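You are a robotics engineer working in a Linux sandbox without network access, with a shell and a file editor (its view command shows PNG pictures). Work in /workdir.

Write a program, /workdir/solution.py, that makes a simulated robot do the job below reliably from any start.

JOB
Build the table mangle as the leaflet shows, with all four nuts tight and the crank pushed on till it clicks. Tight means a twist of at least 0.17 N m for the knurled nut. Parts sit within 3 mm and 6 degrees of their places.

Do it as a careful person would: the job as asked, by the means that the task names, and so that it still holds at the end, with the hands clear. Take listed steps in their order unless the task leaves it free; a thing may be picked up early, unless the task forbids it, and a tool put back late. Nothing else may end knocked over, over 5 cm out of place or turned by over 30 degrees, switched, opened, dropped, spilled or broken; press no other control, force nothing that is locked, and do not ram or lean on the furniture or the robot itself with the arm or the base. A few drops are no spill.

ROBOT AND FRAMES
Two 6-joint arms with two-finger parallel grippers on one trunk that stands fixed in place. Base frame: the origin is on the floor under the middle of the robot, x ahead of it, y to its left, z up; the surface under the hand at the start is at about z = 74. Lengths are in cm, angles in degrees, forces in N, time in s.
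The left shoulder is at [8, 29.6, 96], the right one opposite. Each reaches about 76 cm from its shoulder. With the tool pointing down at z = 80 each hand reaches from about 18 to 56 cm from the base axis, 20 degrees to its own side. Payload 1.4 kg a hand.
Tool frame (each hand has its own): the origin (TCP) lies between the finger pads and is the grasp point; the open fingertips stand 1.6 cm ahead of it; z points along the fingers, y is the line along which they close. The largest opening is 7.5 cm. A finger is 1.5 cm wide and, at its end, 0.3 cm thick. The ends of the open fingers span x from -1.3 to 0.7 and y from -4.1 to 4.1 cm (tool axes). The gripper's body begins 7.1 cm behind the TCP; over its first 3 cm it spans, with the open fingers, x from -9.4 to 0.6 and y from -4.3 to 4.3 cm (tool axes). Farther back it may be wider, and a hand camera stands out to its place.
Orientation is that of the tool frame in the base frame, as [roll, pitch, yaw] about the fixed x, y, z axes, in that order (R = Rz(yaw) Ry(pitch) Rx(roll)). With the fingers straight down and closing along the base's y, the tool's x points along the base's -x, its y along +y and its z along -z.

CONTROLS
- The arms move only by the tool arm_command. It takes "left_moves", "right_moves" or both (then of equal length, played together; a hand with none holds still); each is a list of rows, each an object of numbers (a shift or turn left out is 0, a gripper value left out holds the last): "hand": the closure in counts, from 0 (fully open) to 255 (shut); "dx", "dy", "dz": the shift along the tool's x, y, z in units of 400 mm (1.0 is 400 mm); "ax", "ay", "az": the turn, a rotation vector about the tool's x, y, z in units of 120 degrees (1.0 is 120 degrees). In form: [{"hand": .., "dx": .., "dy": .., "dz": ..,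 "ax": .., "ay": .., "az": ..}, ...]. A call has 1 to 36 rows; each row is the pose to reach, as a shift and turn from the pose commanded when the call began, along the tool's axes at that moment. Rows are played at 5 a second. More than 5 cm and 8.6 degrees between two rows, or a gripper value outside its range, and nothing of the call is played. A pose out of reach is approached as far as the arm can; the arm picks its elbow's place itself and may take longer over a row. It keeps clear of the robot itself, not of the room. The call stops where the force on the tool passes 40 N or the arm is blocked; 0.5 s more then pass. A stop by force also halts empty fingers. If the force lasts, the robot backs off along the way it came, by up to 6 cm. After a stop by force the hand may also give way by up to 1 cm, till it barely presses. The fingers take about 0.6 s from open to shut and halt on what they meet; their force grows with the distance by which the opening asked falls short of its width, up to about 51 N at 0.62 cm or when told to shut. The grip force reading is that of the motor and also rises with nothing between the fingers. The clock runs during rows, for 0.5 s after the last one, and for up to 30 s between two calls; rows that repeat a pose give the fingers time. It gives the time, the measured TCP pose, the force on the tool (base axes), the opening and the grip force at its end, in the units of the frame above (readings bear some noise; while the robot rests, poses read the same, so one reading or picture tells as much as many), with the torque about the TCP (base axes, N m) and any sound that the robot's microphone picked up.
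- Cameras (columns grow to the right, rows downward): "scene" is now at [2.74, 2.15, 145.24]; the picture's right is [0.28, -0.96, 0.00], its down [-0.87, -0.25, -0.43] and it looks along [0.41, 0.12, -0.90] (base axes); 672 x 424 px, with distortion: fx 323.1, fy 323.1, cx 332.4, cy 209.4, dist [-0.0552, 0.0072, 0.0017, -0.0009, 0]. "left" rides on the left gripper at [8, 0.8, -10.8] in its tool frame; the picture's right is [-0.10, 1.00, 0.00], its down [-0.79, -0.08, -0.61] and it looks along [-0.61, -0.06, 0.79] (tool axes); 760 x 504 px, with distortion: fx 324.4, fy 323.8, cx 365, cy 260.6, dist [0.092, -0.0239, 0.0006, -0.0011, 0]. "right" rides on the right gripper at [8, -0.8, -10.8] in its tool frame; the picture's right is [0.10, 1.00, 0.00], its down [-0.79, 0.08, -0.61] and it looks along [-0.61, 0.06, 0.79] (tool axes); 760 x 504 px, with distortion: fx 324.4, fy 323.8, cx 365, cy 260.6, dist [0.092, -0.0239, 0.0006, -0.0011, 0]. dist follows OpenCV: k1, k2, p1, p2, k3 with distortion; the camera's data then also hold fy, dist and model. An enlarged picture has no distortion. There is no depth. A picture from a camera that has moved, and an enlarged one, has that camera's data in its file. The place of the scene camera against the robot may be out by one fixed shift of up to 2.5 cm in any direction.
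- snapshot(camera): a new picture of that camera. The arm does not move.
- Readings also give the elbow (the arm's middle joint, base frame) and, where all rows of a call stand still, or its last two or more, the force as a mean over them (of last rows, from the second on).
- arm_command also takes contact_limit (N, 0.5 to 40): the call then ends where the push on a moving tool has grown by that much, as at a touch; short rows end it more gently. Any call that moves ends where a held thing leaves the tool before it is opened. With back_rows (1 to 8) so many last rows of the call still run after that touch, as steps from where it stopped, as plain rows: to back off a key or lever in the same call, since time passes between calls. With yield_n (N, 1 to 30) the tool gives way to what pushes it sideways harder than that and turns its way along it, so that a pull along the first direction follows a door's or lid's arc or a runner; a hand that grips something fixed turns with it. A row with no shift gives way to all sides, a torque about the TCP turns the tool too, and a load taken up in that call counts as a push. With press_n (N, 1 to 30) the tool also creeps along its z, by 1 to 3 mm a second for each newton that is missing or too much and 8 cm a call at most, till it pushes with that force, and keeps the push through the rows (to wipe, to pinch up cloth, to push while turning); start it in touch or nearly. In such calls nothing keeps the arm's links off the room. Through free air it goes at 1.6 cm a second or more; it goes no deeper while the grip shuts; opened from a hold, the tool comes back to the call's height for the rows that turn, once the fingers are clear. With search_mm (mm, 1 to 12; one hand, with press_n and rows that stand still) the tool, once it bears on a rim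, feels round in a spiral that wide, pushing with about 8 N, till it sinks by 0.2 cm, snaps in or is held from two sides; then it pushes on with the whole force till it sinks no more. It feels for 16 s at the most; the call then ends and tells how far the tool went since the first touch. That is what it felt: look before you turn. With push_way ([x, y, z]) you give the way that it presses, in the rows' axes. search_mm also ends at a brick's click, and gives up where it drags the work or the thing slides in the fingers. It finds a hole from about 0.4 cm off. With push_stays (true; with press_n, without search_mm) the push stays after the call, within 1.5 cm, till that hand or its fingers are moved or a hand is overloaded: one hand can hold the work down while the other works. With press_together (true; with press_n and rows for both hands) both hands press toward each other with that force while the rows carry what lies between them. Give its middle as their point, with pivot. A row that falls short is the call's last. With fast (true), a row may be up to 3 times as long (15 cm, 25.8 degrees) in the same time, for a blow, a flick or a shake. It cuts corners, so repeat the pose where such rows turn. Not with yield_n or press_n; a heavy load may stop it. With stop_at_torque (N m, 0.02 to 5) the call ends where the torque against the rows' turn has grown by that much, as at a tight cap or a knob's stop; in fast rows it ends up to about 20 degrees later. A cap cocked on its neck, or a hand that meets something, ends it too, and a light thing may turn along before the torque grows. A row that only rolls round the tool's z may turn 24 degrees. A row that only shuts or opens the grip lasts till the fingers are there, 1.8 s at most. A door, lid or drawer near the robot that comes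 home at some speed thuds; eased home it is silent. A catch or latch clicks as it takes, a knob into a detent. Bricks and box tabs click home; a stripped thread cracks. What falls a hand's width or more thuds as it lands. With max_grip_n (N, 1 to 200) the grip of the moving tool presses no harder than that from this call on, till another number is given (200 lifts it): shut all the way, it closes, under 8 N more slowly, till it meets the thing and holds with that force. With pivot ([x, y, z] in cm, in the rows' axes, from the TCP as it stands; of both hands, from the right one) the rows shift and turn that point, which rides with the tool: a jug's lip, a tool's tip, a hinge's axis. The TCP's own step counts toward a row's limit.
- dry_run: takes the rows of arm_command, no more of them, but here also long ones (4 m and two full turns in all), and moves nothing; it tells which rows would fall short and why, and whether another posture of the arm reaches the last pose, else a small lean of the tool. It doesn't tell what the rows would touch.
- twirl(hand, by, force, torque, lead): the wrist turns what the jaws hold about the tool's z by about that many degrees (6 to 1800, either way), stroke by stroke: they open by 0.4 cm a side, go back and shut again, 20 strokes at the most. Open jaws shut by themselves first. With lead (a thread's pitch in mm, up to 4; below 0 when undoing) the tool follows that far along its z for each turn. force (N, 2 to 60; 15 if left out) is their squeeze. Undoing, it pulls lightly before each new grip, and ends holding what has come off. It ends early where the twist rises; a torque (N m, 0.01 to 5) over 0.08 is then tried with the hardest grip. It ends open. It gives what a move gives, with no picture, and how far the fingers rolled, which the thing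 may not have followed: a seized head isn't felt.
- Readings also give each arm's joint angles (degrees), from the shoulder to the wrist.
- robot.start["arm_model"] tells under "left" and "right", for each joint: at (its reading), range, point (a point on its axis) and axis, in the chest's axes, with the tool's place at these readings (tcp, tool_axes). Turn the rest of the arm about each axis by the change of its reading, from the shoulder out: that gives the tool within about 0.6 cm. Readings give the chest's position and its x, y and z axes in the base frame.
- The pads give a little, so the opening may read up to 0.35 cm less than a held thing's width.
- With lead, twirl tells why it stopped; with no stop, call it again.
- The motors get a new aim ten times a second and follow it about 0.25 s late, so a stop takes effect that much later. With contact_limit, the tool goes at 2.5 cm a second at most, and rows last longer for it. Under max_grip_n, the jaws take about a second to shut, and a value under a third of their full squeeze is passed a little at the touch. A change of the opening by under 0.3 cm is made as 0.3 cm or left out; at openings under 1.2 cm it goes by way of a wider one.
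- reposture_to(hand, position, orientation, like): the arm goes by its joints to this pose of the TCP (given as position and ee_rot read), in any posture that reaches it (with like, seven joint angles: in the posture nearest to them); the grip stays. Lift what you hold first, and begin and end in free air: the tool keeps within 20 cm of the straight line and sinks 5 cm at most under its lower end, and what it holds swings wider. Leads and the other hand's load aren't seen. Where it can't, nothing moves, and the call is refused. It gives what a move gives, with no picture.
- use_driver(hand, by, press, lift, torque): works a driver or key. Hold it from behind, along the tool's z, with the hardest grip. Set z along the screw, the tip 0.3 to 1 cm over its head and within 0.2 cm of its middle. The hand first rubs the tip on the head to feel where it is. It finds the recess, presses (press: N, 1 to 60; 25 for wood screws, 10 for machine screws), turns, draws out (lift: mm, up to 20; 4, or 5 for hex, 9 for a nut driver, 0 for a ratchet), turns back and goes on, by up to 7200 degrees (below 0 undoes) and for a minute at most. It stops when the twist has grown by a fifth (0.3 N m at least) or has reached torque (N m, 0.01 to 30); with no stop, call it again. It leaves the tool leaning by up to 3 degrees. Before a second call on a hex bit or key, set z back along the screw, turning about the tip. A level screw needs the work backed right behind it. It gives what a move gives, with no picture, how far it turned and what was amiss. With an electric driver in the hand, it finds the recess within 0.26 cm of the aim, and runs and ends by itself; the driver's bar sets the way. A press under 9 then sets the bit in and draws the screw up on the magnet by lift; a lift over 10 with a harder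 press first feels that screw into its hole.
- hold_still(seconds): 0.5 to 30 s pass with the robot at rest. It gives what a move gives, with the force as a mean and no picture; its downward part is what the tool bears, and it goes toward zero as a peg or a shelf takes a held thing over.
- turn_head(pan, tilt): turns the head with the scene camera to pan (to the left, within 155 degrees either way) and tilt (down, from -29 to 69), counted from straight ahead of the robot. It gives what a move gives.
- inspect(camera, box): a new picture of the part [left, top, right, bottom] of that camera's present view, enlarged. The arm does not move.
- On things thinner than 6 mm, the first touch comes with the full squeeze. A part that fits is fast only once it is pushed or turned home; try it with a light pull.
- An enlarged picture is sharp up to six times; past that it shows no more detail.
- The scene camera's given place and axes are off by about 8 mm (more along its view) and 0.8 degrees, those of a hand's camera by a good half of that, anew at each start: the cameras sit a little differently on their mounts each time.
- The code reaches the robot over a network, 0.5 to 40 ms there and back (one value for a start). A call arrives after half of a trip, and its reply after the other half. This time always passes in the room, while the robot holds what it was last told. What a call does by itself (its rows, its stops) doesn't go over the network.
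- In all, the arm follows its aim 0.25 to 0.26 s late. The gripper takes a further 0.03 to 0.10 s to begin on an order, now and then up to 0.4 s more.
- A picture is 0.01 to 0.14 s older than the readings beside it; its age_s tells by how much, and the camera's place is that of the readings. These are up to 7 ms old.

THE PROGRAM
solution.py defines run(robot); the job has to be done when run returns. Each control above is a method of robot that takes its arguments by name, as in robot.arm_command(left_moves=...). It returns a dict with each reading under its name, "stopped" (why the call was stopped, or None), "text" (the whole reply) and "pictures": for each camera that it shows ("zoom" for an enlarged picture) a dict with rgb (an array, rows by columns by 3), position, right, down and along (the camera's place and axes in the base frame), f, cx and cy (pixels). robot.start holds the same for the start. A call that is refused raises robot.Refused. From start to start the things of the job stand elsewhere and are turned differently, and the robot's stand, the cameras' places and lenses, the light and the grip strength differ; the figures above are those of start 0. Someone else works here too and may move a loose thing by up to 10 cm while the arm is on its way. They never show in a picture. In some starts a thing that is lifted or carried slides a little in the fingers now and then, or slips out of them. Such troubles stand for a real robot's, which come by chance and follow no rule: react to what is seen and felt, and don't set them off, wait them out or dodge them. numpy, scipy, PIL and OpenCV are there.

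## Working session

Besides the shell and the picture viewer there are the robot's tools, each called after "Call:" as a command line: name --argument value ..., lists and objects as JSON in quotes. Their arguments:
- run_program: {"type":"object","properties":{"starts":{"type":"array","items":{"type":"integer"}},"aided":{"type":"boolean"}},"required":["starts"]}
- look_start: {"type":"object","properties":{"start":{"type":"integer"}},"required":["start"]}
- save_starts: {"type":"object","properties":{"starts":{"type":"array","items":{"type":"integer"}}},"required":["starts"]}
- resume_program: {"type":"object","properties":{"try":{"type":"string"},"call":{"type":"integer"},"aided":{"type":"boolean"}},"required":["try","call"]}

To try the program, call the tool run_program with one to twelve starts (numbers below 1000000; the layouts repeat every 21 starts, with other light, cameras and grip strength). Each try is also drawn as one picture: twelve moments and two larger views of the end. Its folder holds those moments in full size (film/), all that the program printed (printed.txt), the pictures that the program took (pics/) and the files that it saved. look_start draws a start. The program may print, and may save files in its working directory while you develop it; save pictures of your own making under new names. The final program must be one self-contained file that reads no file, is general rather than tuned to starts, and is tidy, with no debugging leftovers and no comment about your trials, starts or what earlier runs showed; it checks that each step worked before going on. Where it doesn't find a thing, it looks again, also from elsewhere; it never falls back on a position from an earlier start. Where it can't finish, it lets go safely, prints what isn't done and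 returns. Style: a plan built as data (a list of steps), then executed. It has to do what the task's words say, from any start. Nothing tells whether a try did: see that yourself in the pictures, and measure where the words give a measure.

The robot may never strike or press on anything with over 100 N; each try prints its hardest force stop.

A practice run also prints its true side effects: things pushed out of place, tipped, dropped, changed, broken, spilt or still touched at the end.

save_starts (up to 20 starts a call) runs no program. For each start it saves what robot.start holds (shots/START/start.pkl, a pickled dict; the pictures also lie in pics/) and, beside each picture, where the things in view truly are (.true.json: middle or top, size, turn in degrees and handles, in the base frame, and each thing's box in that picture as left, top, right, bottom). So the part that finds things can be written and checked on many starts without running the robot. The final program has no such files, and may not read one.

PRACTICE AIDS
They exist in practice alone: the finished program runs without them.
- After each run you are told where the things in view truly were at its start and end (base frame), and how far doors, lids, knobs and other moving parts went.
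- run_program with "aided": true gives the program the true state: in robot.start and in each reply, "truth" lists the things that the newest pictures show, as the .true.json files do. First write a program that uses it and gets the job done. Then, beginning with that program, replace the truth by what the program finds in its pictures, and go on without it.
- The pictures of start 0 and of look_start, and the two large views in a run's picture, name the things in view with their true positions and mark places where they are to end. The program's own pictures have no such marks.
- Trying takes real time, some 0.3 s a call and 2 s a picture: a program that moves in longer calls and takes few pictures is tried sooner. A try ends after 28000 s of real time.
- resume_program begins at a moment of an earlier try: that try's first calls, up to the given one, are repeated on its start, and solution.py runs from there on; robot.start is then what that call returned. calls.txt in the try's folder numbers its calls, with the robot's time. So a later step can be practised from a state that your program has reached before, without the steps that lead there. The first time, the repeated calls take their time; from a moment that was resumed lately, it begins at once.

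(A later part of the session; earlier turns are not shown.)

```bash
cd /workdir/dev; cat move.py
```

```text
from shop import *
from functools import lru_cache, reduce

# ---------------------------------------------------------------- moving things over the table

GYRATION, FRAME_FRICTION, RUN_UP, DETOUR, PRESS_DEPTH, PRESS_FORCE = 13., 21., 6., 45, 0.45, 6.
FINGERTIP = np.array([0.25, 0, 1.47])
STRIDES = 2 * np.exp(1j * np.radians(np.arange(0, 360, 15)))
LANE, BERTH = Shape([box(-16.5, 16.5, -10.5, 10.5, 0, 8)]), Shape([box(-9, 9, -6.2, 6.2, 0, 8)])
FOOTPRINT = np.vstack([line_of(a, b, 1.6)[1:] for loop in [rounded(14.95, 7.43, 2)[::3]] for a, b in zip(loop, np.roll(loop, 1, 0))] +
                      [[(x, y) for x in (-13.3, -11.7, 11.7, 13.3) for y in (-9.4, 9.4)]]) @ (1, 1j)
HOLDS = np.array([x + 1j * y for x in (CHEEK, -CHEEK) for y in (2.4, -2.4, BOARD_PEG, -BOARD_PEG)])
HOLD_OF_GRIP = np.abs((FRAME.grips[:, :2, 3] @ (1, 1j))[:, None] - HOLDS).argmin(1)
BIT_OF_GRIP = [np.sum(HOLD_OF_GRIP[:g] == hold) for g, hold in enumerate(HOLD_OF_GRIP)]
BACK_OF_HAND = np.array([[-7.5, 0, -9.5], [7.5, 0, -11.8], [-4.4, 0, -14], [-4.4, 0, -21]])
CROSS = [(0, 0), (1, 0), (-1, 0), (0, 1), (0, -1)]
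PLAYS = {RAIL: (0.06, 0.06, 0.04), BOARD: (0.06, 0.06, 0.04), DRIVE_ROLLER: (0.4, 0.06, 0.06), TOP_ROLLER: (0.4, 0.06, 0.06)}
MOVABLE = {RAIL: 1.5, PAN: 2.5, BOARD: 3., CRANK: 4., WOOD: 1., BRASS: 1., SPRING: 1., NUT: 1.}


def dragged(middle, facing, hold, step):
    """The frame after a short drag by one of its points. Places and directions on the table are complex numbers."""
    lever = facing * hold
    turn = np.exp(1j * (step * lever.conj()).imag / (GYRATION ** 2 + np.abs(lever) ** 2))
    return middle + step + lever * (1 - turn), facing * turn


def drag_force(lever, step):
    """The force that makes the frame follow such a drag, as a share of its friction."""
    spin_rate = (step * lever.conj()).imag / (GYRATION ** 2 + np.abs(lever) ** 2)
    slide = step - 1j * spin_rate * lever
    return slide / np.hypot(np.abs(slide), GYRATION * spin_rate)


def plane_points(spots):
    return np.stack([spots.real, spots.imag], -1)


def frame_pose(middle, facing):
    return on_table([middle.real, middle.imag, np.angle(facing, deg=True)])


def discomfort(middle, facing):
    """How badly a place of the frame suits the work of the left arm on it."""
    out = middle - foot('left')[:2] @ (1, 1j)
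    studs = np.abs(out[..., None] + facing[..., None] * HOLDS[[0, 1, 4, 5]])
    skew = np.abs((facing * out.conj()).real) / np.abs(out)
    return ((np.maximum(0, studs - 40) / 6) ** 2 + (np.maximum(0, 26 - studs) / 3) ** 2).sum(-1) + (np.maximum(0, np.abs(out) - 37) / 3) ** 2 + (skew / 0.45) ** 2


def suits_crank(middle, facing):
    """Whether the crank's end of the frame points where an arm can work on it, clear of the trunk."""
    angle = np.angle(facing / (middle - foot('left')[:2] @ (1, 1j)), deg=True)
    return (np.abs(angle + 86) < 39) & (facing.real < 0.35) & ((middle + 31 * facing).real > 23) | (np.abs(angle - 125) < 18)


@lru_cache(None)
def frame_grip_table(side):
    """For each hold, distance and heading of the frame, the grips that an arm can take, as bits."""
    distance, angle = np.meshgrid(np.arange(90.), np.radians(np.arange(0, 360, 5)), indexing='ij')
    F = np.tile(np.eye(4), distance.shape + (1, 1))
    F[..., :3, :3], F[..., 0, 3], F[..., 1:3, 3] = spin(2, angle), foot(side)[0] + distance, (foot(side)[1], TABLE)
    table = np.zeros((len(HOLDS),) + distance.shape, np.int64)
    for g, hold in enumerate(HOLD_OF_GRIP):
        table[hold] |= (solve_joints(side, F @ FRAME.grips[g])[1] > 9) << BIT_OF_GRIP[g]
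    return table


def frame_grips_at(middle, facing, hold):
    """The grips, as bits, that the arms can take on a hold of the frame."""
    bits = 0
    for side in SIDES:
        out = middle - foot(side)[:2] @ (1, 1j)
        angle = np.round(np.angle(facing / out, deg=True) / 5).astype(int) % 72
        bits = bits << 30 | frame_grip_table(side)[hold, np.minimum(89, np.round(np.abs(out)).astype(int)), angle]
    return bits


def roomy_grips(relief, middle, facing):
    """The grips, as bits, with which a hand keeps clear of a relief. The second axis of the places counts the holds."""
    bits = np.zeros(middle.shape, np.int64)
    for hold, bit, points in zip(HOLD_OF_GRIP, BIT_OF_GRIP, apply(FRAME.grips, BACK_OF_HAND)):
        spots = middle[:, hold, :, None] + facing[:, hold, :, None] * (points[:, :2] @ (1, 1j))
        bits[:, hold] |= (relief.under(plane_points(spots), 3.) < TABLE + points[:, 2] - 2.5).all(-1) << bit
    return bits << 30 | bits


def fingertip_poses(points, directions, rng):
    """Tool poses with the shut fingertips at some points and along some directions, rolled at random."""
    z = unit(directions)
    x = unit(np.cross(z, rng.normal(size=z.shape)))
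    T = np.tile(np.eye(4), (len(z), 1, 1))
    T[:, :3, :3] = np.stack([x, np.cross(z, x), z], -1)
    T[:, :3, 3] = points - T[:, :3, :3] @ FINGERTIP
    return T


class Drag:
    """A straight pull on a hold of the frame, with the places that the frame passes."""

    def __init__(self, middle, facing, hold, way, count):
        self.hold, self.way, self.step, self.places = hold, way, STRIDES[way], [(middle, facing)]
        for _ in range(count):
            self.places.append(dragged(*self.places[-1], HOLDS[hold], self.step))
        self.poses = np.array([frame_pose(*place) for place in self.places])


class Mover(Shop):
    """Drags the frame, and whatever else is out of reach, to where the hands can work."""

    friction = FRAME_FRICTION

    def side_view(self, *things):
        """Pictures (one or none) of the frame and some things from the scene camera, its pose fitted to the frame."""
        frame = self.frame
        view = self.scene_view(np.vstack([apply(t.T, t.shape.corners) for t in (frame, *things)]), 1.5, 0.)
        score, known = 0., self.frame_in_scene
        if np.less(gap(known, frame.T), (1.5, 3)).all():
            score, T, _ = best_fit([view], frame.shape, [known], stiffness(0.5, 0.6), 0.1, self.cover(frame), fine=0.05)
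        if score < 0.45:
            starts = [on_table(level(frame.T)) @ shift(a, b) for a in (-0.7, 0, 0.7) for b in (-0.7, 0, 0.7)]
            score, T, _ = best_fit([view], frame.shape, starts, stiffness(0.8, 1.), 0.3, self.cover(frame), 3, 0.05)
        trace('side', score, untwist(inv(frame.T) @ T) * UNITS)  #DEV
        if score < 0.3:
            return []
        self.frame_in_scene, view.T = T, frame.T @ inv(T) @ view.T
        return [view]

    def see_frame(self, views, spread, side=(), arm=None, without=None):
        """Brings the frame's pose up to date as a hand's camera sees it. Returns how well the pictures bear it out.

        The large parts on the frame count as well, and so do the arm's fingers and their load, which a side view shows."""
        frame, bundle, centre = self.frame, Bundle(), shift(*self.frame.shape.centre)
        hold = stiffness((spread, spread, 0.1 + spread / 3), (0.2 + spread, 0.2 + spread, 0.2 + 2 * spread), centre)
        anchor = shift(*frame.centre[:2], TABLE) @ turn_z(level(frame.T)[2]) if spread > 0.2 else frame.T
        body = bundle.add(0, anchor, hold, frame.shape, self.cover(frame))
        bundle.places[body] = frame.T
        for thing in self.things:
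            if thing.place is not None and thing.kind in PLAYS and thing is not without:
                bundle.add(body, thing.place, stiffness(PLAYS[thing.kind], 0.25), thing.shape, self.cover(thing))
        for view in views:
            bundle.carry(view, 0)
        for view in side:
            bundle.carry(view, bundle.add(body, np.eye(4), stiffness(0.15, 0.3, centre)))
        if arm:
            things = [(t.shape, t.T, 0.05) for t in self.things if t in self.assembly or t is arm.held]
            fingers_body = bundle.add(0, views[0].tool, stiffness(0.08, 0.3), hand(arm.opening)[0], things, side)
            if arm.held:
                slide = 0.06 if arm.held.kind is SPRING else 0.25
                held = bundle.add(fingers_body, between_pads(arm.in_hand, arm.grip), self.hold_of(arm, slide, 20 * slide), arm.held.shape, self.cover(arm.held))
                bundle.places[held] = arm.in_hand
        bundle.watch(160)
        first, sights, fits = bundle.places, bundle.sights, []
        for reach in (spread, 3 * spread):
            bundle.sights = sights
            for start in [anchor @ shift(a * reach, b * reach) for a, b in CROSS] if reach > 0.2 else [frame.T]:
                bundle.arrange(first[:body] + [start] + first[body + 1:])
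                bundle.fit(np.geomspace(max(0.2, 1.5 * reach), 0.12, 3))
                fits.append((bundle.merit(0.04), bundle.places))
            bundle.arrange(max(fits, key=lambda f: f[0])[1])
            bundle.watch(500)
            bundle.fit((0.1, 0.07))
            T, of_frame = bundle.pose(body), [body in (k, tie[0]) for k, tie in enumerate(bundle.ties)]
            score = bundle.share(0.04, [s for s in bundle.sights if of_frame[s[0]] == (s[2] in views)])
            if score > 0.45:
                break
        trace('frame', score, untwist(inv(frame.T) @ T) * UNITS, 'merits', np.array([f[0] for f in fits]), view=views[0], items=[(s[1], bundle.pose(s[0])) for s in bundle.sights if s[2] is views[0]])  #DEV
        for view in side: trace('sided', view=view, items=[(s[1], bundle.pose(s[0])) for s in bundle.sights if s[2] is view])  #DEV
        if score > 0.25:
            self.set_frame(T)
            if arm and arm.held:
                arm.held.T = bundle.pose(held)
                arm.in_hand = inv(views[0].tool) @ arm.held.T
        return score

    def chart(self, things, margin):
        """For each cell of the table, as bits, which of some things lie within a margin; the last bit is for all else."""
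        cells = np.stack(np.meshgrid(*map(np.arange, CELLS), indexing='ij'), -1) * CELL + CORNER
        fixed = [(t.shape, t.T) for t in self.things if t not in things + self.assembly]
        chart = ((Relief(fixed).under(cells, margin) > TABLE + 0.1) | (inset(self.outline, cells) < margin - 1)) << len(things)
        for bit, thing in enumerate(things):
            heights = np.zeros(CELLS, np.float32)
            stamp(heights, thing.shape, thing.T)
            chart |= (cv2.dilate(heights, disc(margin / CELL)) > 0) << bit
        return chart

    def frame_ways(self, banned, fixed, thrift):
        """The best series of drags for the frame, and the things that lie in its way.

        Some first drags are banned, some things are fixed, and a gain of less than thrift is not worth a drag."""
        things = [t for t in self.of_kind(*MOVABLE) if t not in fixed + self.assembly]
        prices, hard, soft = [MOVABLE[t.kind] for t in things], self.chart(things, 0.3), self.chart(things, 1.4)
        rollers = [t for t in self.of_kind(*ROLLERS) if t.place is None]
        berths = Relief([(BERTH, on_table(level(t.T))) for t in rollers]).heights > TABLE + 1
        tall = Relief([(t.shape, t.T) for t in self.of_kind(LEAFLET)])

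        def met(chart, middle, facing):
            return reduce(np.bitwise_or, (chart[cell_of(plane_points(middle + facing * point))] for point in FOOTPRINT))

        def price(bits):
            return sum(p * (bits >> bit & 1) for bit, p in enumerate(prices))

        def drawback(middle, facing):
            if not rollers:
                return discomfort(middle, facing) + 20 * ~suits_crank(middle, facing)
            return discomfort(middle, facing) + 6 * met(berths, middle, facing) + 5 * ~(suits_crank(middle, facing) | suits_crank(middle, -facing))

        middle, facing = (self.frame.T[:2, [3, 0]].T @ (1, 1j))[:, None]
        hold = np.arange(len(HOLDS))[:, None]
        best, close = (drawback(middle, facing)[0] - thrift, [], 0), met(soft, middle, facing) & ~(1 << len(things))
        costs, struck, ways = np.zeros(1), np.zeros(1, int), [[]]
        for depth in range(6):
            m, f, cost, bits = (a[:, None, None] + np.zeros((len(HOLDS), len(STRIDES)), a.dtype) for a in (middle, facing, costs, struck))
            grips, layers = frame_grips_at(m, f, hold) & roomy_grips(tall, m, f), []
            cost += np.where(np.abs(HOLDS.imag) > 5, 0.5, 0.6 if rollers else np.inf)[:, None]
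            for k in banned * (depth == 0):
                cost[0][k] = np.inf
            for _ in range(11):
                m, f = dragged(m, f, HOLDS[hold], STRIDES)
                grips = grips & frame_grips_at(m, f, hold) & roomy_grips(tall, m, f)
                effort = 0.15 * np.maximum(0, -(STRIDES / (f * HOLDS[hold].real)).real * CHEEK / 2)
                effort += np.maximum(0, np.abs(drag_force(f * HOLDS[hold], STRIDES)) - 0.8) * (0.3 if rollers else 1.5)
                live = np.nonzero((grips > 0) & np.isfinite(cost))
                touched, near = met(hard, m[live], f[live]), met(soft, m[live], f[live])
                bits, cost, before = bits.copy(), np.full(cost.shape, np.inf), cost[live]
                bits[live] |= touched | near & ~close
                cost[live] = np.where(touched >> len(things), np.inf, before + 0.04 + effort[live] + 0.6 * (near >> len(things)) + 0.2 * (near & close > 0))
                layers.append((m, f, cost, bits))
            m, f, cost, bits = map(np.array, zip(*layers))
            live = np.nonzero(np.isfinite(cost))
            m, f, cost, bits = m[live], f[live], cost[live], bits[live]
            total = cost + price(bits) + drawback(m, f)
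            cells = np.c_[m.real / 3, m.imag / 3, np.angle(f) * 6].round()[np.argsort(total)]
            chosen = np.argsort(total)[np.sort(np.unique(cells, axis=0, return_index=True)[1])[:300]]
            if not len(chosen):
                break
            ways = [ways[b] + [(middle[b], facing[b], h, d, n + 1)] for n, b, h, d in np.transpose(live)[chosen]]
            middle, facing, costs, struck = m[chosen], f[chosen], cost[chosen], bits[chosen]
            best = min(best, (total[chosen[0]], ways[0], struck[0]), key=lambda b: b[0])
        trace('ways', best[0], len(best[1]))  #DEV
        return [Drag(*drag) for drag in best[1]], [t for bit, t in enumerate(things) if best[2] >> bit & 1]

    def grip_for(self, drag):
        """The arm and the number of the grip that suit a drag best, or None."""
        options, around, loaded, whole = [], self.relief(*self.assembly), self.relief(self.frame), self.relief()
        for arm in self.arms:
            for g in np.nonzero(HOLD_OF_GRIP == drag.hold)[0]:
                tools, opening = drag.poses @ FRAME.grips[g], FRAME.widths[g] + FRAME.spare
                q, room = arm.joints(np.concatenate([tools[[0, -1]] @ shift(z=-RUN_UP), tools]))
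                if room.min() > 3 and not arm.shuns(tools[0]) and arm.free(q[0], whole, opening, shy=False):
                    if arm.free(q, around, opening, 0.4, shy=False).all() and arm.free(q[2], loaded, opening, shy=False):
                        options.append((FRAME.costs[g] + 0.3 * max(0, 15 - room.min()), arm, g))
        return min(options, key=lambda o: o[0])[1:] if options else None

    def drag_frame(self, drag, arm, g):
        """Grips the frame and pulls it along. Returns whether it has followed."""
        frame, grip, width = self.frame, FRAME.grips[g], FRAME.widths[g]
        arm.shunned.append(frame.T @ grip)
        self.go(arm, frame.T @ grip @ shift(z=-RUN_UP), width + FRAME.spare)
        self.follow_frame(arm, 0.8)
        arm.reach(frame.T @ grip @ shift(z=-3))
        self.follow_frame(arm, 0.2)
        arrived = arm.feel(frame.T @ grip)
        if arrived:
            arm.close()
        trace('frame grip', arm.side, g, arm['width'], untwist(inv(frame.T @ grip) @ arm.T) * UNITS, np.array(arm['wrist_force']))  #DEV
        if arrived and abs(arm['width'] + 0.1 - width) < 0.5:
            arm.shunned.pop()
            start, held, lift = frame.T @ inv(drag.poses[0]), inv(frame.T) @ arm.T, 3.
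            for middle, facing in drag.places + drag.places[-1:]:
                T, force = start @ frame_pose(middle, facing), self.friction * drag_force(facing * HOLDS[drag.hold], drag.step)
                stopped = arm.push(T @ held, np.array([force.real, force.imag, lift]))
                lift = np.clip(lift + 0.4 * (arm['wrist_force'][2] + 2), 0, 10)
                trace('drag', force.real, force.imag, np.array(arm['wrist_force']), np.array(arm['torque']), arm['width'], (arm.T - T @ held)[:3, 3], rvec(arm.T @ inv(T @ held)) * 57.3, *frame_truth(self, T))  #DEV
                lag = ((T @ held - arm.T)[:2, 3] @ (1, 1j) / drag.step).real * abs(drag.step)
                self.friction = np.clip(self.friction + 1.5 * lag, 14, 33)
                if stopped or gap(arm.T, T @ held)[0] > 3 or arm['width'] < width - 0.7:
                    break
            for _ in range(2):
                arm.push(arm.T, 0 * UP)
            self.set_frame(on_table(level(arm.T @ inv(held))))
        else:
            arm.commanded = arm.measured
        arm.open(width + FRAME.spare)
        arm.withdraw(arm.aim @ shift(z=-RUN_UP))
        arm.settle()
        self.follow_frame(arm, 1.5)
        trace('dragged', level(frame.T) - level(drag.poses[-1]), *frame_truth(self, frame.T))  #DEV
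        return gap(frame.T @ grip, drag.poses[-1] @ grip)[0] < 0.6 * gap(*drag.poses[[0, -1]] @ grip)[0]

    def follow_frame(self, arm, spread):
        if self.see_frame([arm.look()], spread) < 0.3:
            raise Astray('the frame is not where it was')
        self.set_frame(on_table(level(self.frame.T)) if spread > 1 else self.frame.T)

    def detours(self, thing):
        """For the shifts of a thing on a grid of centimetres, the length of the way on to where it lies free and handy."""
        slides = table_grid(1., (-DETOUR, -DETOUR), (DETOUR + 1, DETOUR + 1)) - (0, 0, TABLE)
        moved = slides[:, :, None] + apply(thing.T, thing.kind.skin[::1 + len(thing.kind.skin) // 100])
        passable, roomy = ((self.relief(thing, trunk=trunk).under(moved, margin) < moved[..., 2] + 0.3).all(-1)
                           for trunk, margin in ((False, 0.4), (True, 2.5)))
        distance = np.min([np.linalg.norm((slides + thing.centre - foot(side))[..., :2], axis=-1) for side in SIDES], 0)
        lengths = np.where(roomy & (inset(self.outline, moved).min(-1) > 2), 6 * np.maximum(0, np.abs(distance - 37) - 5), 300.)
        for _ in range(2 * DETOUR):
            lengths = np.where(passable, np.minimum(lengths, cv2.erode(lengths, disc(1)) + 1), 300.)
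        return lengths

    def nudge_ways(self, thing):
        """Free straight slides of a thing, those first after which it is best to be gripped."""
        around, points, ways = self.relief(thing), apply(thing.T, thing.kind.skin), []
        detours, others = self.detours(thing), self.relief(thing, trunk=False)
        for direction in section(circle(1, n=24), 2, 0):
            for length in range(1, 15):
                moved = points + length * direction
                if (others.under(moved, min(0.7, 0.1 * length)) > moved[:, 2] + 0.3).any() or inset(self.outline, moved).min() < min(0, length - 6):
                    break
                if length in (4, 8, 14):
                    cost = self.taking_cost(thing, shift(*length * direction) @ thing.T, around)
                    detour = detours[tuple(np.round(DETOUR + length * direction[:2]).astype(int))]
                    ways.append((cost + min(detour, 20) / 4 if np.isfinite(cost) else 14 + detour / 4, length * direction))
        return [way for _, way in sorted(ways, key=lambda w: w[0])]

    def hook_for(self, thing, slide, n=40000):
        """The cost, the arm and the tool's pose with which the shut fingertips best slide a thing some way.

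        They get behind it, or else they press on it."""
        u, options, direction = self.rng.uniform, [], unit(slide)
        alone, around = Relief([(thing.shape, thing.T)], False), self.relief(thing)
        across, rim, ends = np.cross(UP, direction), apply(thing.T, thing.kind.skin), hand(0)[1][hand(0)[1][:, 2] > -3]

        def overlap(points):
            return (alone.under(points, 0.1) - points[..., 2]).clip(0)

        tips = rim[self.rng.integers(len(rim), size=n)] - direction * u(0, 4.5, (n, 1))
        tips[:, 2] = around.under(tips, 0.6) + u(0.35, 1.4, n)
        for arm in self.arms:
            lean = np.radians(u(0, 68, n))
            swing = np.radians(heading(thing.centre - foot(arm.side))) + u(-1, 1, n) * np.interp(lean, (0.4, 0.9), (np.pi, 0.4))
            T = fingertip_poses(tips, np.c_[np.sin(lean) * np.cos(swing), np.sin(lean) * np.sin(swing), -np.cos(lean)], self.rng)
            T = T[arm.joints(T)[1] > 2][:3000]
            depth = overlap(apply(T, ends)).max(1, initial=0)
            T[:, 2, 3] += (depth - PRESS_DEPTH).clip(0)
            q, room = arm.joints(np.array([raised(T, 0.3 + PRESS_DEPTH), raised(T, 3), *(shift(*slide * share) @ T for share in (0, 0.5, 1.2))]))
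            ok = np.nonzero(room.min(0) > 1.8)[0]
            ok = ok[arm.free(q[0, ok], self.relief(), 0, 0.1, shy=False)]
            ok = ok[arm.free(q[2:, ok], around, 0, 0.1, shy=False).all(0)]
            T, pressing, points = T[ok], depth[ok] > 0, apply(T[ok], ends)
            stray = np.where(pressing, 0.35, 0.6)[:, None, None]
            bites = np.array([overlap(points + (5 * stray - 1) * direction + side * stray * across) for side in (-1, 1)])
            offset = np.abs(((points - rim.mean(0)) @ across * bites).sum((0, 2))) / (bites.sum((0, 2)) + 1e-9)
            cost = (5 * offset / thing.shape.radius + 0.5 / (bites.max(2).min(0) + 1e-9) + 2 * (1 + T[:, 2, 2]) + pressing +
                    0.1 * np.maximum(0, 10 - room[:, ok].min(0)) + 2 * arm.shuns(T))
            options += [(c, arm, U, p) for c, U, p in zip(cost, T, pressing) if c < 9]
        return min(options, key=lambda o: o[0], default=(np.inf, None, None, False))

    def nudge(self, thing):
        """Slides a thing that cannot be gripped to a better place with the shut fingertips."""
        options = []
        for rank, slide in enumerate(self.nudge_ways(thing)):
            cost, arm, T, pressing = self.hook_for(thing, slide)
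            options += [(cost + 0.2 * rank, arm, T, pressing, slide)] if arm else []
            if len(options) == 5:
                break
        if not options:
            return self.make_room(thing)
        cost, arm, T, pressing, slide = min(options, key=lambda o: o[0])
        trace('nudge', thing.kind.name, cost, arm.side, slide, T[:3, 3] - thing.centre, T[:3, 2], pressing)  #DEV
        hook = inv(thing.T) @ T
        arm.shunned.append(T)
        self.go(arm, raised(T, 3), 0.)
        self.confirm(arm, thing)
        T = pose(T, apply(thing.T, hook[:3, 3]))
        T = next(U for U in (shift(*unit(slide) * k) @ T for k in np.arange(0, 3, 0.1)) if arm.joints(raised(U, 2))[1] > 1)
        arm.sag = np.zeros(6)
        arm.reach(raised(T, 1.5))
        if arm.feel(T) and not pressing:
            arm.feel(shift(*slide * 1.15) @ raised(T, 0.1 - min(0.7, apply(T, FINGERTIP)[2] - self.ground(T[:3, 3])[2] - 0.35)), limit=25.)
        elif pressing:
            any(arm.push(shift(*slide * share) @ T, -PRESS_FORCE * UP) for share in np.linspace(0, 1.15, 4))
        trace('nudged', (arm.T - T)[:3, 3], np.array(arm['wrist_force']))  #DEV
        thing.T, arm.commanded = shift(*(arm.T - T)[:2, 3] * 0.85) @ thing.T, arm.measured
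        arm.withdraw(raised(arm.T, 5))
        self.lose(thing, arm)

    def make_room(self, thing):
        """Sets aside a loose thing that keeps the hands from another. If there is none, the other is looked for afresh."""
        gaps = {t: t.shape.distance(apply(inv(t.T) @ thing.T, thing.kind.skin)).min()
                for t in self.of_kind(*MOVABLE) if t is not thing and t.place is None}
        for other in sorted(gaps, key=gaps.get):
            if gaps[other] < 2.5 or gaps[other] < 15 and np.isfinite(self.taking_cost(thing, thing.T, self.relief(thing, other))):
                if np.isfinite(self.taking_cost(other, other.T, self.relief(other))):
                    return self.clear_away(other, [(BERTH, on_table(level(thing.T)) @ turn) for turn in (STRAIGHT, ACROSS)])
        self.ghosts.append(thing)
        self.lose(thing)
        raise NoGrip(f'the {thing.kind.name} is out of reach')

    def taking_cost(self, thing, T, relief):
        """What the best grip on a thing would cost if it lay at some pose."""
        station = Station(thing.kind, T, self.arms, relief)
        for k in range(len(self.arms)):
            station.check(k)
        return station.taking().min()

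    def fetch(self, things, goals):
        """Like bring, but a thing that no hand can take is nudged."""
        for thing in self.of_kind(*MOVABLE):
            thing.T = raised(thing.T, max(0, TABLE - apply(thing.T, thing.shape.corners)[:, 2].min()))
        try:
            return self.bring(things, goals)
        except NoGrip:
            stuck = [t for t in things if t in self.things and not np.isfinite(self.taking_cost(t, t.T, self.relief(t)))]
            if stuck:
                self.nudge(stuck[self.rng.integers(len(stuck))])
            raise

    def clear_away(self, thing, keep_off):
        """Sets a thing down somewhere off some shapes."""
        relief = self.relief(thing)
        stops = [Station(thing.kind, T, self.arms, relief, cost=c) for c, T in self.free_poses(thing, keep_off)]
        if not stops:
            raise NoGrip(f'there is no room to set the {thing.kind.name} aside')
        arm, _, T = self.fetch([thing], stops)
        self.put(arm, T)

    def place_frame(self):
        """Clears the way and drags the frame till it stands where the arms can work on it."""
        banned, fixed, count, thrift = [], [], np.inf, 0.3
        for _ in range(40):
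            if len(self.things) < count:
                self.take_stock(PARTS)
            count = len(self.things)
            drags, things = self.frame_ways(banned, fixed, thrift)
            trace('way', [(int(d.hold), int(np.angle(d.step, deg=True)), 2 * len(d.poses) - 2) for d in drags], [t.kind.name for t in things])  #DEV
            if not drags:
                return
            drag, choice = drags[0], self.grip_for(drags[0])
            if things:
                thing = min(things, key=lambda t: t.shape.radius)
                try:
                    self.clear_away(thing, [(LANE, T) for drag in drags for T in drag.poses[::-2]])
                except NoGrip:
                    fixed.append(thing)
            elif choice and self.drag_frame(drag, *choice):
                banned, thrift = [], thrift + 0.15
            else:
                thrift += 0.5 * bool(choice)
                banned.append((drag.hold, drag.way if sum(hold == drag.hold for hold, _ in banned) < 2 else slice(None)))
```

```bash
cd /workdir/dev; sed -n 1,330p job.py
```

```text
from move import *
from contextlib import suppress

# ---------------------------------------------------------------- the plan

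class Step:
    """Something to do with a part: its place in the frame, the way that it comes from, and how far out along it it enters.

    A part is let go at one of its release lengths, with the fingers opened by spare, in any of its free turns.
    It goes in straight, unless it has a path: motions, each with a level force."""

    def __init__(self, action, kind, place, entry, way=UP, releases=(0.,), spare=1., path=(), turns=(np.eye(4),),
                 leeway=(0.6, 0.5, 5.)):
        self.action, self.kind, self.place, self.entry, self.way = action, kind, place, entry, np.array(way, float)
        self.releases, self.spare, self.path, self.turns, self.leeway = releases, spare, path, turns, leeway

    def home(self, place):
        """The part's right place, in the turn that is nearest to some pose."""
        if len(self.turns) > 1:
            return self.place @ turn_x(heading(place[1:3, 1]))
        return self.kind.nearest(self.place, place)

    def seats(self, place):
        """The poses in which a part may have come to sit: anywhere on its way in, beside its pin, or canted if it is large."""
        home, shape = self.home(place), self.kind.shape
        lengths = np.arange(-THREAD * (self.kind is NUT), self.entry + 0.5, 0.3)
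        seats = [shift(*self.way * length) @ home @ turn for length in lengths for turn in self.turns]
        if self.kind in PINNED:
            seats += [shift(x, y) @ seats[0] for x, y in np.vstack([circle(1.1, n=12), circle(1.6, n=16)])]
        if not self.kind.small and len(self.turns) == 1:
            seats += [raised(home, length / 2) @ turn(sign * math.degrees(length / 2 / half)) for length in lengths[1:] for sign in (1, -1)
                      for turn, half in ((turn_y, shape.hi[0]), (turn_x, shape.hi[1])) if length < 0.4 * half]
        if self.path:
            seats += [shift(x, y) @ seat for seat in seats if 0.25 < seat[2, 3] - home[2, 3] < 0.65
                      for x, y in np.vstack([circle(0.5, n=8), circle(1., n=8)])]
        return seats

    def misfit(self, place):
        """How far a pose stands out along the way in, lies beside it, and is tilted."""
        home = self.home(place)
        shifts = apply(place, self.kind.shape.corners) - apply(home, self.kind.shape.corners)
        return (shifts @ self.way).max(), np.linalg.norm(np.cross(shifts.mean(0), self.way)), gap(place, home)[1]


ENDS = (CHEEK, -CHEEK)
STUDS = [(x, y) for x in ENDS for y in (STUD, -STUD)]
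DRIVE_AXIS, TOP_AXIS, NUT_SEAT, THREAD = 8.2, 13.15, 20.12, 0.6
CRANK_PLACE, HUB_END, HANDLE, HANDLE_RADIUS = shift(15.1, 0, DRIVE_AXIS), (2.92, 0, 0), (6.5, 0, -5.7), 1.45
SHAFT_TIP, HUB_TIP, FLOAT = 14.4, 18.25, 0.18
# The pan goes between its ribs with one corner first, is pushed against the end rib, then against the side rib, and laid flat.
PAN_CORNER = shift(10, -2.75, BASE_TOP)
ROCKING = [(PAN_CORNER @ shift(x, y, z) @ turn_y(pitch) @ turn_x(roll) @ inv(PAN_CORNER), force) for x, y, z, pitch, roll, *force in
           [(-0.55, 0.65, 0.85, 4, 10.5, 0, 0), (-0.55, 0.65, -0.15, 4, 10.5, 0, 0), (0, 0.65, -0.2, 3.5, 10.5, 3.5, 0),
            (0, 0.65, 0.22, 3, 10.5, 3.5, 0), (0, 0.65, 0.05, 0, 10.5, 3.5, 0), (0, 0, -0.05, 0, 10, 2.5, -4), (0, 0, 0.27, 0, 9, 2.5, -4),
            (0, 0, 0.12, 0, 0, 2.5, -4), (0, 0, -0.2, 0, 0, 1, -2), (0, 0, -0.2, 0, 0, 0, 0)]]
PLAN = [Step('set_up', FRAME, np.eye(4), 0.),
        Step('fit', PAN, shift(z=BASE_TOP), 0.56, path=ROCKING, leeway=(0.26, 0.3, 3.5)),
        *[Step('fit', WOOD, shift(x, 0, SLOT_FLOOR), 10.65, releases=(7., 7.7, 8.4, 9.1)) for x in ENDS],
        Step('fit', DRIVE_ROLLER, shift(z=DRIVE_AXIS), 8.85),
        Step('fit', TOP_ROLLER, shift(z=TOP_AXIS), 3.9),
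        Step('turn', FRAME, np.eye(4), 0.),
        *[Step('fit', BRASS, shift(x, 0, 13.5), 2.75, releases=(0.8, 1.4)) for x in ENDS],
        *[Step('fit', SPRING, shift(x, 0, 16.5), 1.2, spare=0.8, leeway=(0.7, 0.6, 10.)) for x in ENDS],
        Step('fit', RAIL, shift(z=SPACER_TOP), 2.1),
        *[step for x, y in STUDS for step in (Step('fit', NUT, shift(x, y, NUT_SEAT + THREAD), 0.7, releases=(0.1,), leeway=(0.55, 0.3, 8.)),
                                              Step('tighten', NUT, shift(x, y, NUT_SEAT), THREAD, spare=1.1))],
        *[Step('fit', BOARD, shift(0, y, BRACKET_TOP), 1.5, releases=(0., 0.7), spare=0.7, leeway=(0.45, 0.5, 5.))
          for y in (BOARD_PEG, -BOARD_PEG)],
        Step('fit', CRANK, CRANK_PLACE, 2.1, way=(1, 0, 0), releases=(0.5,), turns=ABOUT_X, leeway=(1.7, 0.5, 8.)),
        Step('click', CRANK, CRANK_PLACE, 2.1, way=(1, 0, 0), turns=ABOUT_X),
        Step('centre', DRIVE_ROLLER, shift(z=DRIVE_AXIS), 0.),
        Step('hang', CRANK, CRANK_PLACE, 0.)]
PRESSED, PINNED = (WOOD, BRASS, DRIVE_ROLLER, TOP_ROLLER, RAIL, BOARD), (SPRING, NUT)
HOVER, BRINK, PECK, WIGGLE, POKE_RUN_UP, UNFIT = 1.2, 0.35, 0.14, 1.2, 4., 30.
PECKS = [[(0, 0)], [(0, 0), (-1, 0), (1, 0), (-2, 0), (2, 0)], [(0, -1), (0, 1), (-3, 0), (3, 0)], [(-1, -1), (1, 1), (-1, 1), (1, -1)],
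         [(-4, 0), (4, 0), (0, -2), (0, 2)]]
PITCH, LEAST_STROKE, LONGEST_STROKE = 0.1, 60., 112.5
RUNNING_GRIP, SEATING_TWIST, TIGHT_TWIST, LEAST_TWIST = 25., 0.18, 0.36, 0.28


def step_for(kind):
    """The first step that deals with a part of some kind."""
    return next(step for step in PLAN if step.kind is kind)


# ---------------------------------------------------------------- fitting the parts

class Fitter(Mover):
    """Fits parts into the frame."""

    def gauge(self, arm, first):
        """Measures the frame and the held part in the same pictures."""
        thing = arm.held
        thing.T = arm.T @ arm.in_hand
        views = [self.pictured(arm, thing, 2.5)] + ([arm.look()] if thing.kind.small else [])
        if not any(self.see_held(arm, views, slide) for slide in (0.12, 0.5, 1.2)[first:]):
            raise Trouble(f'the {thing.kind.name} is not to be made out in the fingers')
        side = self.side_view(thing)
        if self.see_frame(views, 0.4 if first else 0.12, side, arm) < 0.25:
            raise Astray('the frame is not where it was')
        if first and side and not thing.kind.small:
            slid = slid_lengthwise(views + side, thing.shape, thing.T, self.cover(thing)) if thing.kind in LONG else 0.
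            arm.in_hand = arm.in_hand @ shift(slid)
            if abs(slid) > 2:
                raise Trouble(f'the {thing.kind.name} lies badly in the fingers')
            self.see_held(arm, views + side, 0.4)
            self.see_frame(views, 0.12, side, arm)

    def on_way(self, arm, step, place, length):
        """The pose of the tool with its part some length out from its place."""
        return self.frame.T @ shift(*step.way * length) @ place @ inv(arm.in_hand)

    def length_out(self, arm, step, place):
        return step.way @ (inv(self.frame.T) @ arm.T @ arm.in_hand - place)[:3, 3]

    def approach(self, arm, step, place):
        """Carries the held part to where its way in begins, far enough out for the errors of the map."""
        lengths = step.entry + HOVER + np.arange(0, 6.1, 0.75)
        q, room = arm.joints(np.array([self.on_way(arm, step, place, length) for length in lengths]))
        relief, load = self.relief(), apply(arm.in_hand, step.kind.skin)
        clear = np.mean([arm.free(q, relief, arm.opening, margin, load, shy=False) for margin in (0., 0.3, 0.6, 1.2)], 0)
        self.go(arm, self.on_way(arm, step, place, lengths[np.argmax(np.minimum(1, clear + lengths / 100) * (room > 4))]))

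    def align(self, arm, step, place, release):
        """Brings the held part to the brink of its way in, till the pictures ask for no more change."""
        length, first = max(step.entry + HOVER, self.length_out(arm, step, place)), None
        for _ in range(6):
            before = self.on_way(arm, step, place, length)
            if first:
                self.set_frame(first[0])
                arm.in_hand = first[1]
            self.gauge(arm, not first)
            distance, angle = gap(before @ arm.in_hand, self.on_way(arm, step, place, length) @ arm.in_hand)
            change = distance + math.radians(angle) * step.kind.shape.radius
            trace('align', step.kind.name, length, change, untwist(inv(self.frame.T @ place) @ arm.held.T) * UNITS, 'sag', arm.sag * UNITS)  #DEV
            if not first:
                self.check_room(arm, step, place, release)
            elif change < 0.15:
                break
            if change > 0.6:
                arm.reach(self.on_way(arm, step, place, length), 0.5)
            if not first and length < step.entry + HOVER + 1.6:
                first = self.frame.T, arm.in_hand
            length = step.entry + (BRINK if first else HOVER)
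            arm.reach(self.on_way(arm, step, place, length), 0.3 if first else 0.8)

    def lower(self, arm, step, place, release):
        """Takes the held part along its way to where it is let go. Returns whether it got there."""
        if step.path:
            for motion, force in step.path:
                if arm.push(self.frame.T @ motion @ place @ inv(twist(arm.sag) @ arm.in_hand), self.frame.T[:3, :2] @ force):
                    return False
                trace('rock', untwist(inv(self.frame.T @ step.place) @ arm.T @ arm.in_hand @ inv(place) @ step.place) * UNITS, np.array(arm['wrist_force']) @ self.frame.T[:3, :3])  #DEV
            trace('rocked', untwist(inv(self.frame.T @ place) @ arm.T @ arm.in_hand) * UNITS, np.array(arm['wrist_force']))  #DEV
            return self.length_out(arm, step, place) < 0.6
        length, end = step.entry + BRINK, release - 0.12
        while length > end:
            length = max(end, length - (0.9 if length > step.entry - 1 or length < 2 else 2.))
            arm.feel(self.on_way(arm, step, place, length), 0.2 if length > step.entry - 1 else 0.4, 22.)
            trace('lower', length, untwist(inv(self.frame.T @ place) @ arm.T @ arm.in_hand) * UNITS, np.array(arm['wrist_force']))  #DEV
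            if self.length_out(arm, step, place) > length + 0.25 and not self.is_in(arm, step, place, release):
                return False
        return True

    def is_in(self, arm, step, place, release):
        """Whether the held part is at the end of its way, as far as the arm's readings tell."""
        return self.length_out(arm, step, place) < release + min(0.5, (step.entry - release) / 2)

    def check_room(self, arm, step, place, release):
        """Raises Trouble if the hand would meet the frame on the way in, as the part lies in the fingers."""
        motions = [shift(*step.way * length) for length in np.arange(release, step.entry + 1, 0.7)] + [motion for motion, _ in step.path]
        room = min(FRAME.shape.distance(apply(motion @ place @ inv(arm.in_hand), hand(arm.opening)[2])).min() for motion in motions)
        trace('room', room)  #DEV
        if room < 0:
            raise Trouble(f'the {step.kind.name} lies badly in the fingers')

    def insert(self, arm, step, place, release):
        """Puts the held part in; where it catches, draws it back and tries a little to one side."""
        self.approach(arm, step, place)
        for pecks in PECKS:
            self.check_grip(arm)
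            self.align(arm, step, place, release)
            sideways = unit(np.cross(step.way, (arm.held.centre - (arm.T @ arm.mount)[:3, 3]) @ self.frame.T[:3, :3]))
            for a, b in [(0, 0)] if step.path else pecks:
                aim = shift(*PECK * (a * np.cross(sideways, step.way) + b * sideways)) @ place
                if a or b:
                    arm.reach(self.on_way(arm, step, aim, step.entry + BRINK), 0.3)
                if self.lower(arm, step, aim, release):
                    with suppress(Trouble):
                        self.gauge(arm, False)
                    trace('in?', untwist(inv(self.frame.T @ place) @ arm.T @ arm.in_hand) * UNITS)  #DEV
                    if self.is_in(arm, step, place, release):
                        return
                arm.reach(self.on_way(arm, step, aim, step.entry + HOVER), 0.6)
        raise Trouble(f'the {step.kind.name} does not go in')

    def try_pin(self, arm, step):
        """Makes sure that a held nut or spring sits round its pin: it does not follow the hand to either side."""
        aim, start, gone = arm.aim, arm.T, 0.
        for side in (1, -1):
            arm.move([aim @ shift(y=side * WIGGLE)] * 2, 0.6)
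            gone = max(gone, abs((inv(start) @ arm.T)[1, 3]))
            trace('wiggle', step.kind.name, untwist(inv(start) @ arm.T) * UNITS, np.array(arm['wrist_force']))  #DEV
        arm.move([aim] * 2, 0.6)
        if gone > 0.7 * WIGGLE:
            raise Trouble(f'the {step.kind.name} has missed its pin')

    def try_stud(self, arm, step, place):
        """Makes sure that a held nut bears on the thread of its stud."""
        arm.glide([raised(arm.aim, -0.65)] * 2, 0.2, contact_limit=16.)
        trace('stud', self.length_out(arm, step, place), np.array(arm['wrist_force']))  #DEV
        if self.length_out(arm, step, place) < -0.45:
            raise Trouble('the nut has missed its stud')
        arm.move(arm.T @ inv(twist(arm.sag)))

    def see_fitted(self, arm, thing, step):
        """Measures where a part has come to sit. Returns the score of the fit and the pose in the frame's coordinates."""
        views, corners = [arm.look()], thing.shape.corners
        if thing.kind.small:
            views.append(self.pictured(arm, thing, 2.))
        if thing.kind is PAN:
            views += [arm.look(apply(thing.T, corners[corners[:, 0] * end > 0]), 2.5) for end in (1, -1)]
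        side = self.side_view(thing)
        if self.see_frame(views, 0.3, side, arm, thing) < 0.25:
            raise Astray('the frame is not where it was')
        starts, turning = list(self.frame.T @ step.seats(thing.place)), len(step.turns) > 1
        hold = stiffness(0.2, (10. if turning else 2., 2., 2.))
        score, T, _ = best_fit(views + side, thing.shape, starts, hold, 0.3 if turning else 0.1, self.cover(thing), 6, 0.04)
        if score < 0.4 and not thing.kind.small and not turning:
            starts = [self.frame.T @ shift(x, y, z) @ step.home(thing.place) @ turn_z(yaw) @ turn_x(roll) for x in (-0.7, 0, 0.7)
                      for y in np.arange(-3, 3.1, 0.6) for z in (0.4, step.entry) for yaw in (-5, 0, 5) for roll in (-7, 0, 7)]
            score, T, _ = best_fit(views + side, thing.shape, starts, stiffness(0.6, 5.), 0.3, self.cover(thing), 8, 0.04)
        if thing.kind is PAN:
            hold = stiffness((0.1, 0.1, 0.03), (0.2, 0.1, 0.6))
            flat = best_fit(views + side, thing.shape, [self.frame.T @ step.home(thing.place)], hold, 0.07, self.cover(thing), fine=0.04)
            trace('pan', score, flat[0], untwist(inv(self.frame.T @ step.home(inv(self.frame.T) @ T)) @ T) * UNITS)  #DEV
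            score, T = flat[:2] if flat[0] > score - 0.04 else (score, T)
        trace('fitted', thing.kind.name, score, untwist(inv(self.frame.T @ step.home(inv(self.frame.T) @ T)) @ T) * UNITS, view=views[-1], items=[(thing.shape, T)])  #DEV
        return score, inv(self.frame.T) @ T

    def assign(self, thing, place):
        thing.place, thing.T = place, self.frame.T @ place

    def verify(self, arm, thing, step):
        """Checks that a part sits in its place, and presses it down if it has stuck on its way there.

        Otherwise the part counts as loose again, and Trouble is raised."""
        misfits = []
        for attempt in range(3):
            arm = arm if arm and not attempt and thing.kind is not PAN else self.look_at(thing)
            score, place = self.see_fitted(arm, thing, step)
            trace('verify', score, step.misfit(place))  #DEV
            misfits += [step.misfit(place)] * bool(score > 0.4)
            if score > 0.4 and np.less([misfits[-1], np.median(misfits, 0)], step.leeway).all():
                self.assign(thing, place if thing.kind is CRANK else step.home(place))
                return
            if attempt == 1 and score > 0.4 and thing.kind in PRESSED:
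                self.assign(thing, place)
                top = np.r_[apply(place, thing.shape.centre)[:2], apply(place, thing.shape.corners)[:, 2].max()]
                with suppress(NoGrip):
                    self.poke(top, -step.way, 7.)
                    misfits.clear()
        thing.place, thing.T = None, self.frame.T @ place
        if score < 0.4:
            self.lose(thing, arm)
        raise Trouble(f'the {thing.kind.name} does not sit in its place')

    def poke_for(self, spot, way, relief, n=12000):
        """The cost, the arm and the tool's pose that suit best to press on a spot with the shut fingertips.

        The spot, the way of the push and the pose are given in the frame's coordinates."""
        F, options = self.frame.T, []
        pointing = unit(way + 0.7 * self.rng.normal(size=(n, 3)))
        poses = fingertip_poses(np.array(spot), pointing[pointing @ way > 0], self.rng)
        for arm in self.arms:
            T = poses[arm.joints(F @ poses)[1] > 6][:500]
            q, room = arm.joints(np.array([F @ shift(*-way * length) @ T for length in np.linspace(0.8, POKE_RUN_UP, 3)]))
            ok = (room.min(0) > 4) & arm.free(q, relief, 0, 0.3, shy=False).all(0)
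            give = np.abs(arm.strain(F @ T[ok], F[:3, :3] @ way * 25)).max(-1, initial=0)
            cost = give / 5 + 0.2 * np.maximum(0, 6 + give - room[:, ok].min(0)) + 2 * (1 - T[ok, :3, 2] @ way)
            options += [(c, arm, U) for c, U in zip(cost, T[ok])]
        return min(options, key=lambda o: o[0], default=(np.inf, None, None))

    def poke(self, spot, way, most, depth=2.):
        """Presses on a spot of the assembly harder and harder, till something clicks or the fingertips have gone some depth."""
        cost, arm, T = self.poke_for(spot, way, self.relief())
        if arm is None:
            raise NoGrip('no hand gets to where it has to press')
        trace('poke', arm.side, cost, T[:3, 2], T[:3, 0], depth)  #DEV
        self.go(arm, self.frame.T @ shift(*-way * POKE_RUN_UP) @ T, 0.)
        self.see_frame([arm.look()], 0.5)
        arm.reach(self.frame.T @ shift(*-way) @ T)
        direction, clicked, force, gone = self.frame.T[:3, :3] @ way, arm.clicked, 0., -1.
        arm.feel(self.frame.T @ T)
        for _ in range(30):
            off = (inv(self.frame.T) @ arm.T - T)[:3, 3]
            trace('poked', force, -direction @ arm['wrist_force'], off, gap(self.frame.T @ T, arm.T)[1], arm.clicked)  #DEV
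            force, gone = force + 2.5 * (off @ way < gone + 0.1), off @ way
            if arm.clicked != clicked or force > most or gone > depth - 0.05 or np.linalg.norm(np.cross(off, way)) > 1.2:
                break
            if arm.push(self.frame.T @ shift(*way * min(gone + 0.25, depth)) @ T, force * direction):
                break
        arm.push(arm.T, 0 * UP)
        arm.move(self.frame.T @ shift(*-way * POKE_RUN_UP) @ T, 1.)
        arm.settle()

    def adjust(self, measure, leeway, most):
        """Pokes at the assembly till a measure, which gives the spot, the way and the distance to go, is within some leeway."""
        extra, last = 0., None
        for _ in range(5):
            spot, way, distance = measure()
            if distance < leeway:
                return
            extra, last = extra + 0.15 if last is not None and last @ way > 0 else 0., way
            self.poke(spot, way, most, distance + extra)
        raise Trouble('a part does not stay where it is pushed')

    def crank_cost(self):
        """How hard it will be to fit the crank, press it home and let it hang, as the frame stands."""
        step = step_for(CRANK)
        relief = Relief([(t.shape, t.T) for t in self.of_kind(*FIXTURES)] +
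                        [(s.kind.shape, self.frame.T @ s.place) for s in PLAN[:PLAN.index(step)]])
        costs = [UNFIT, self.poke_for(apply(CRANK_PLACE, HUB_END), -step.way, relief)[0],
                 min(10, self.poke_for((-SHAFT_TIP, 0, DRIVE_AXIS), step.way, relief)[0] / 2)]
        from_below = sum(UNFIT * ((t.T @ CRANK.grips)[:, 2, 2] > 0) for t in self.of_kind(CRANK))
        with suppress(NoGrip):
            costs[0] = (cheapest(list(self.stations(step, relief)), from_below)[0].costs + from_below).min()
        clear = self.relief(*self.of_kind(*PARTS)).clear(apply(self.frame.T @ CRANK_PLACE @ np.array(ABOUT_X), CRANK.skin), 0.5, 0)
        trace('crank end', level(self.frame.T), np.array(costs), clear.mean())  #DEV
        return min(UNFIT, sum(costs) + 3 * (not clear.all()) + UNFIT * (not clear[0]))
```

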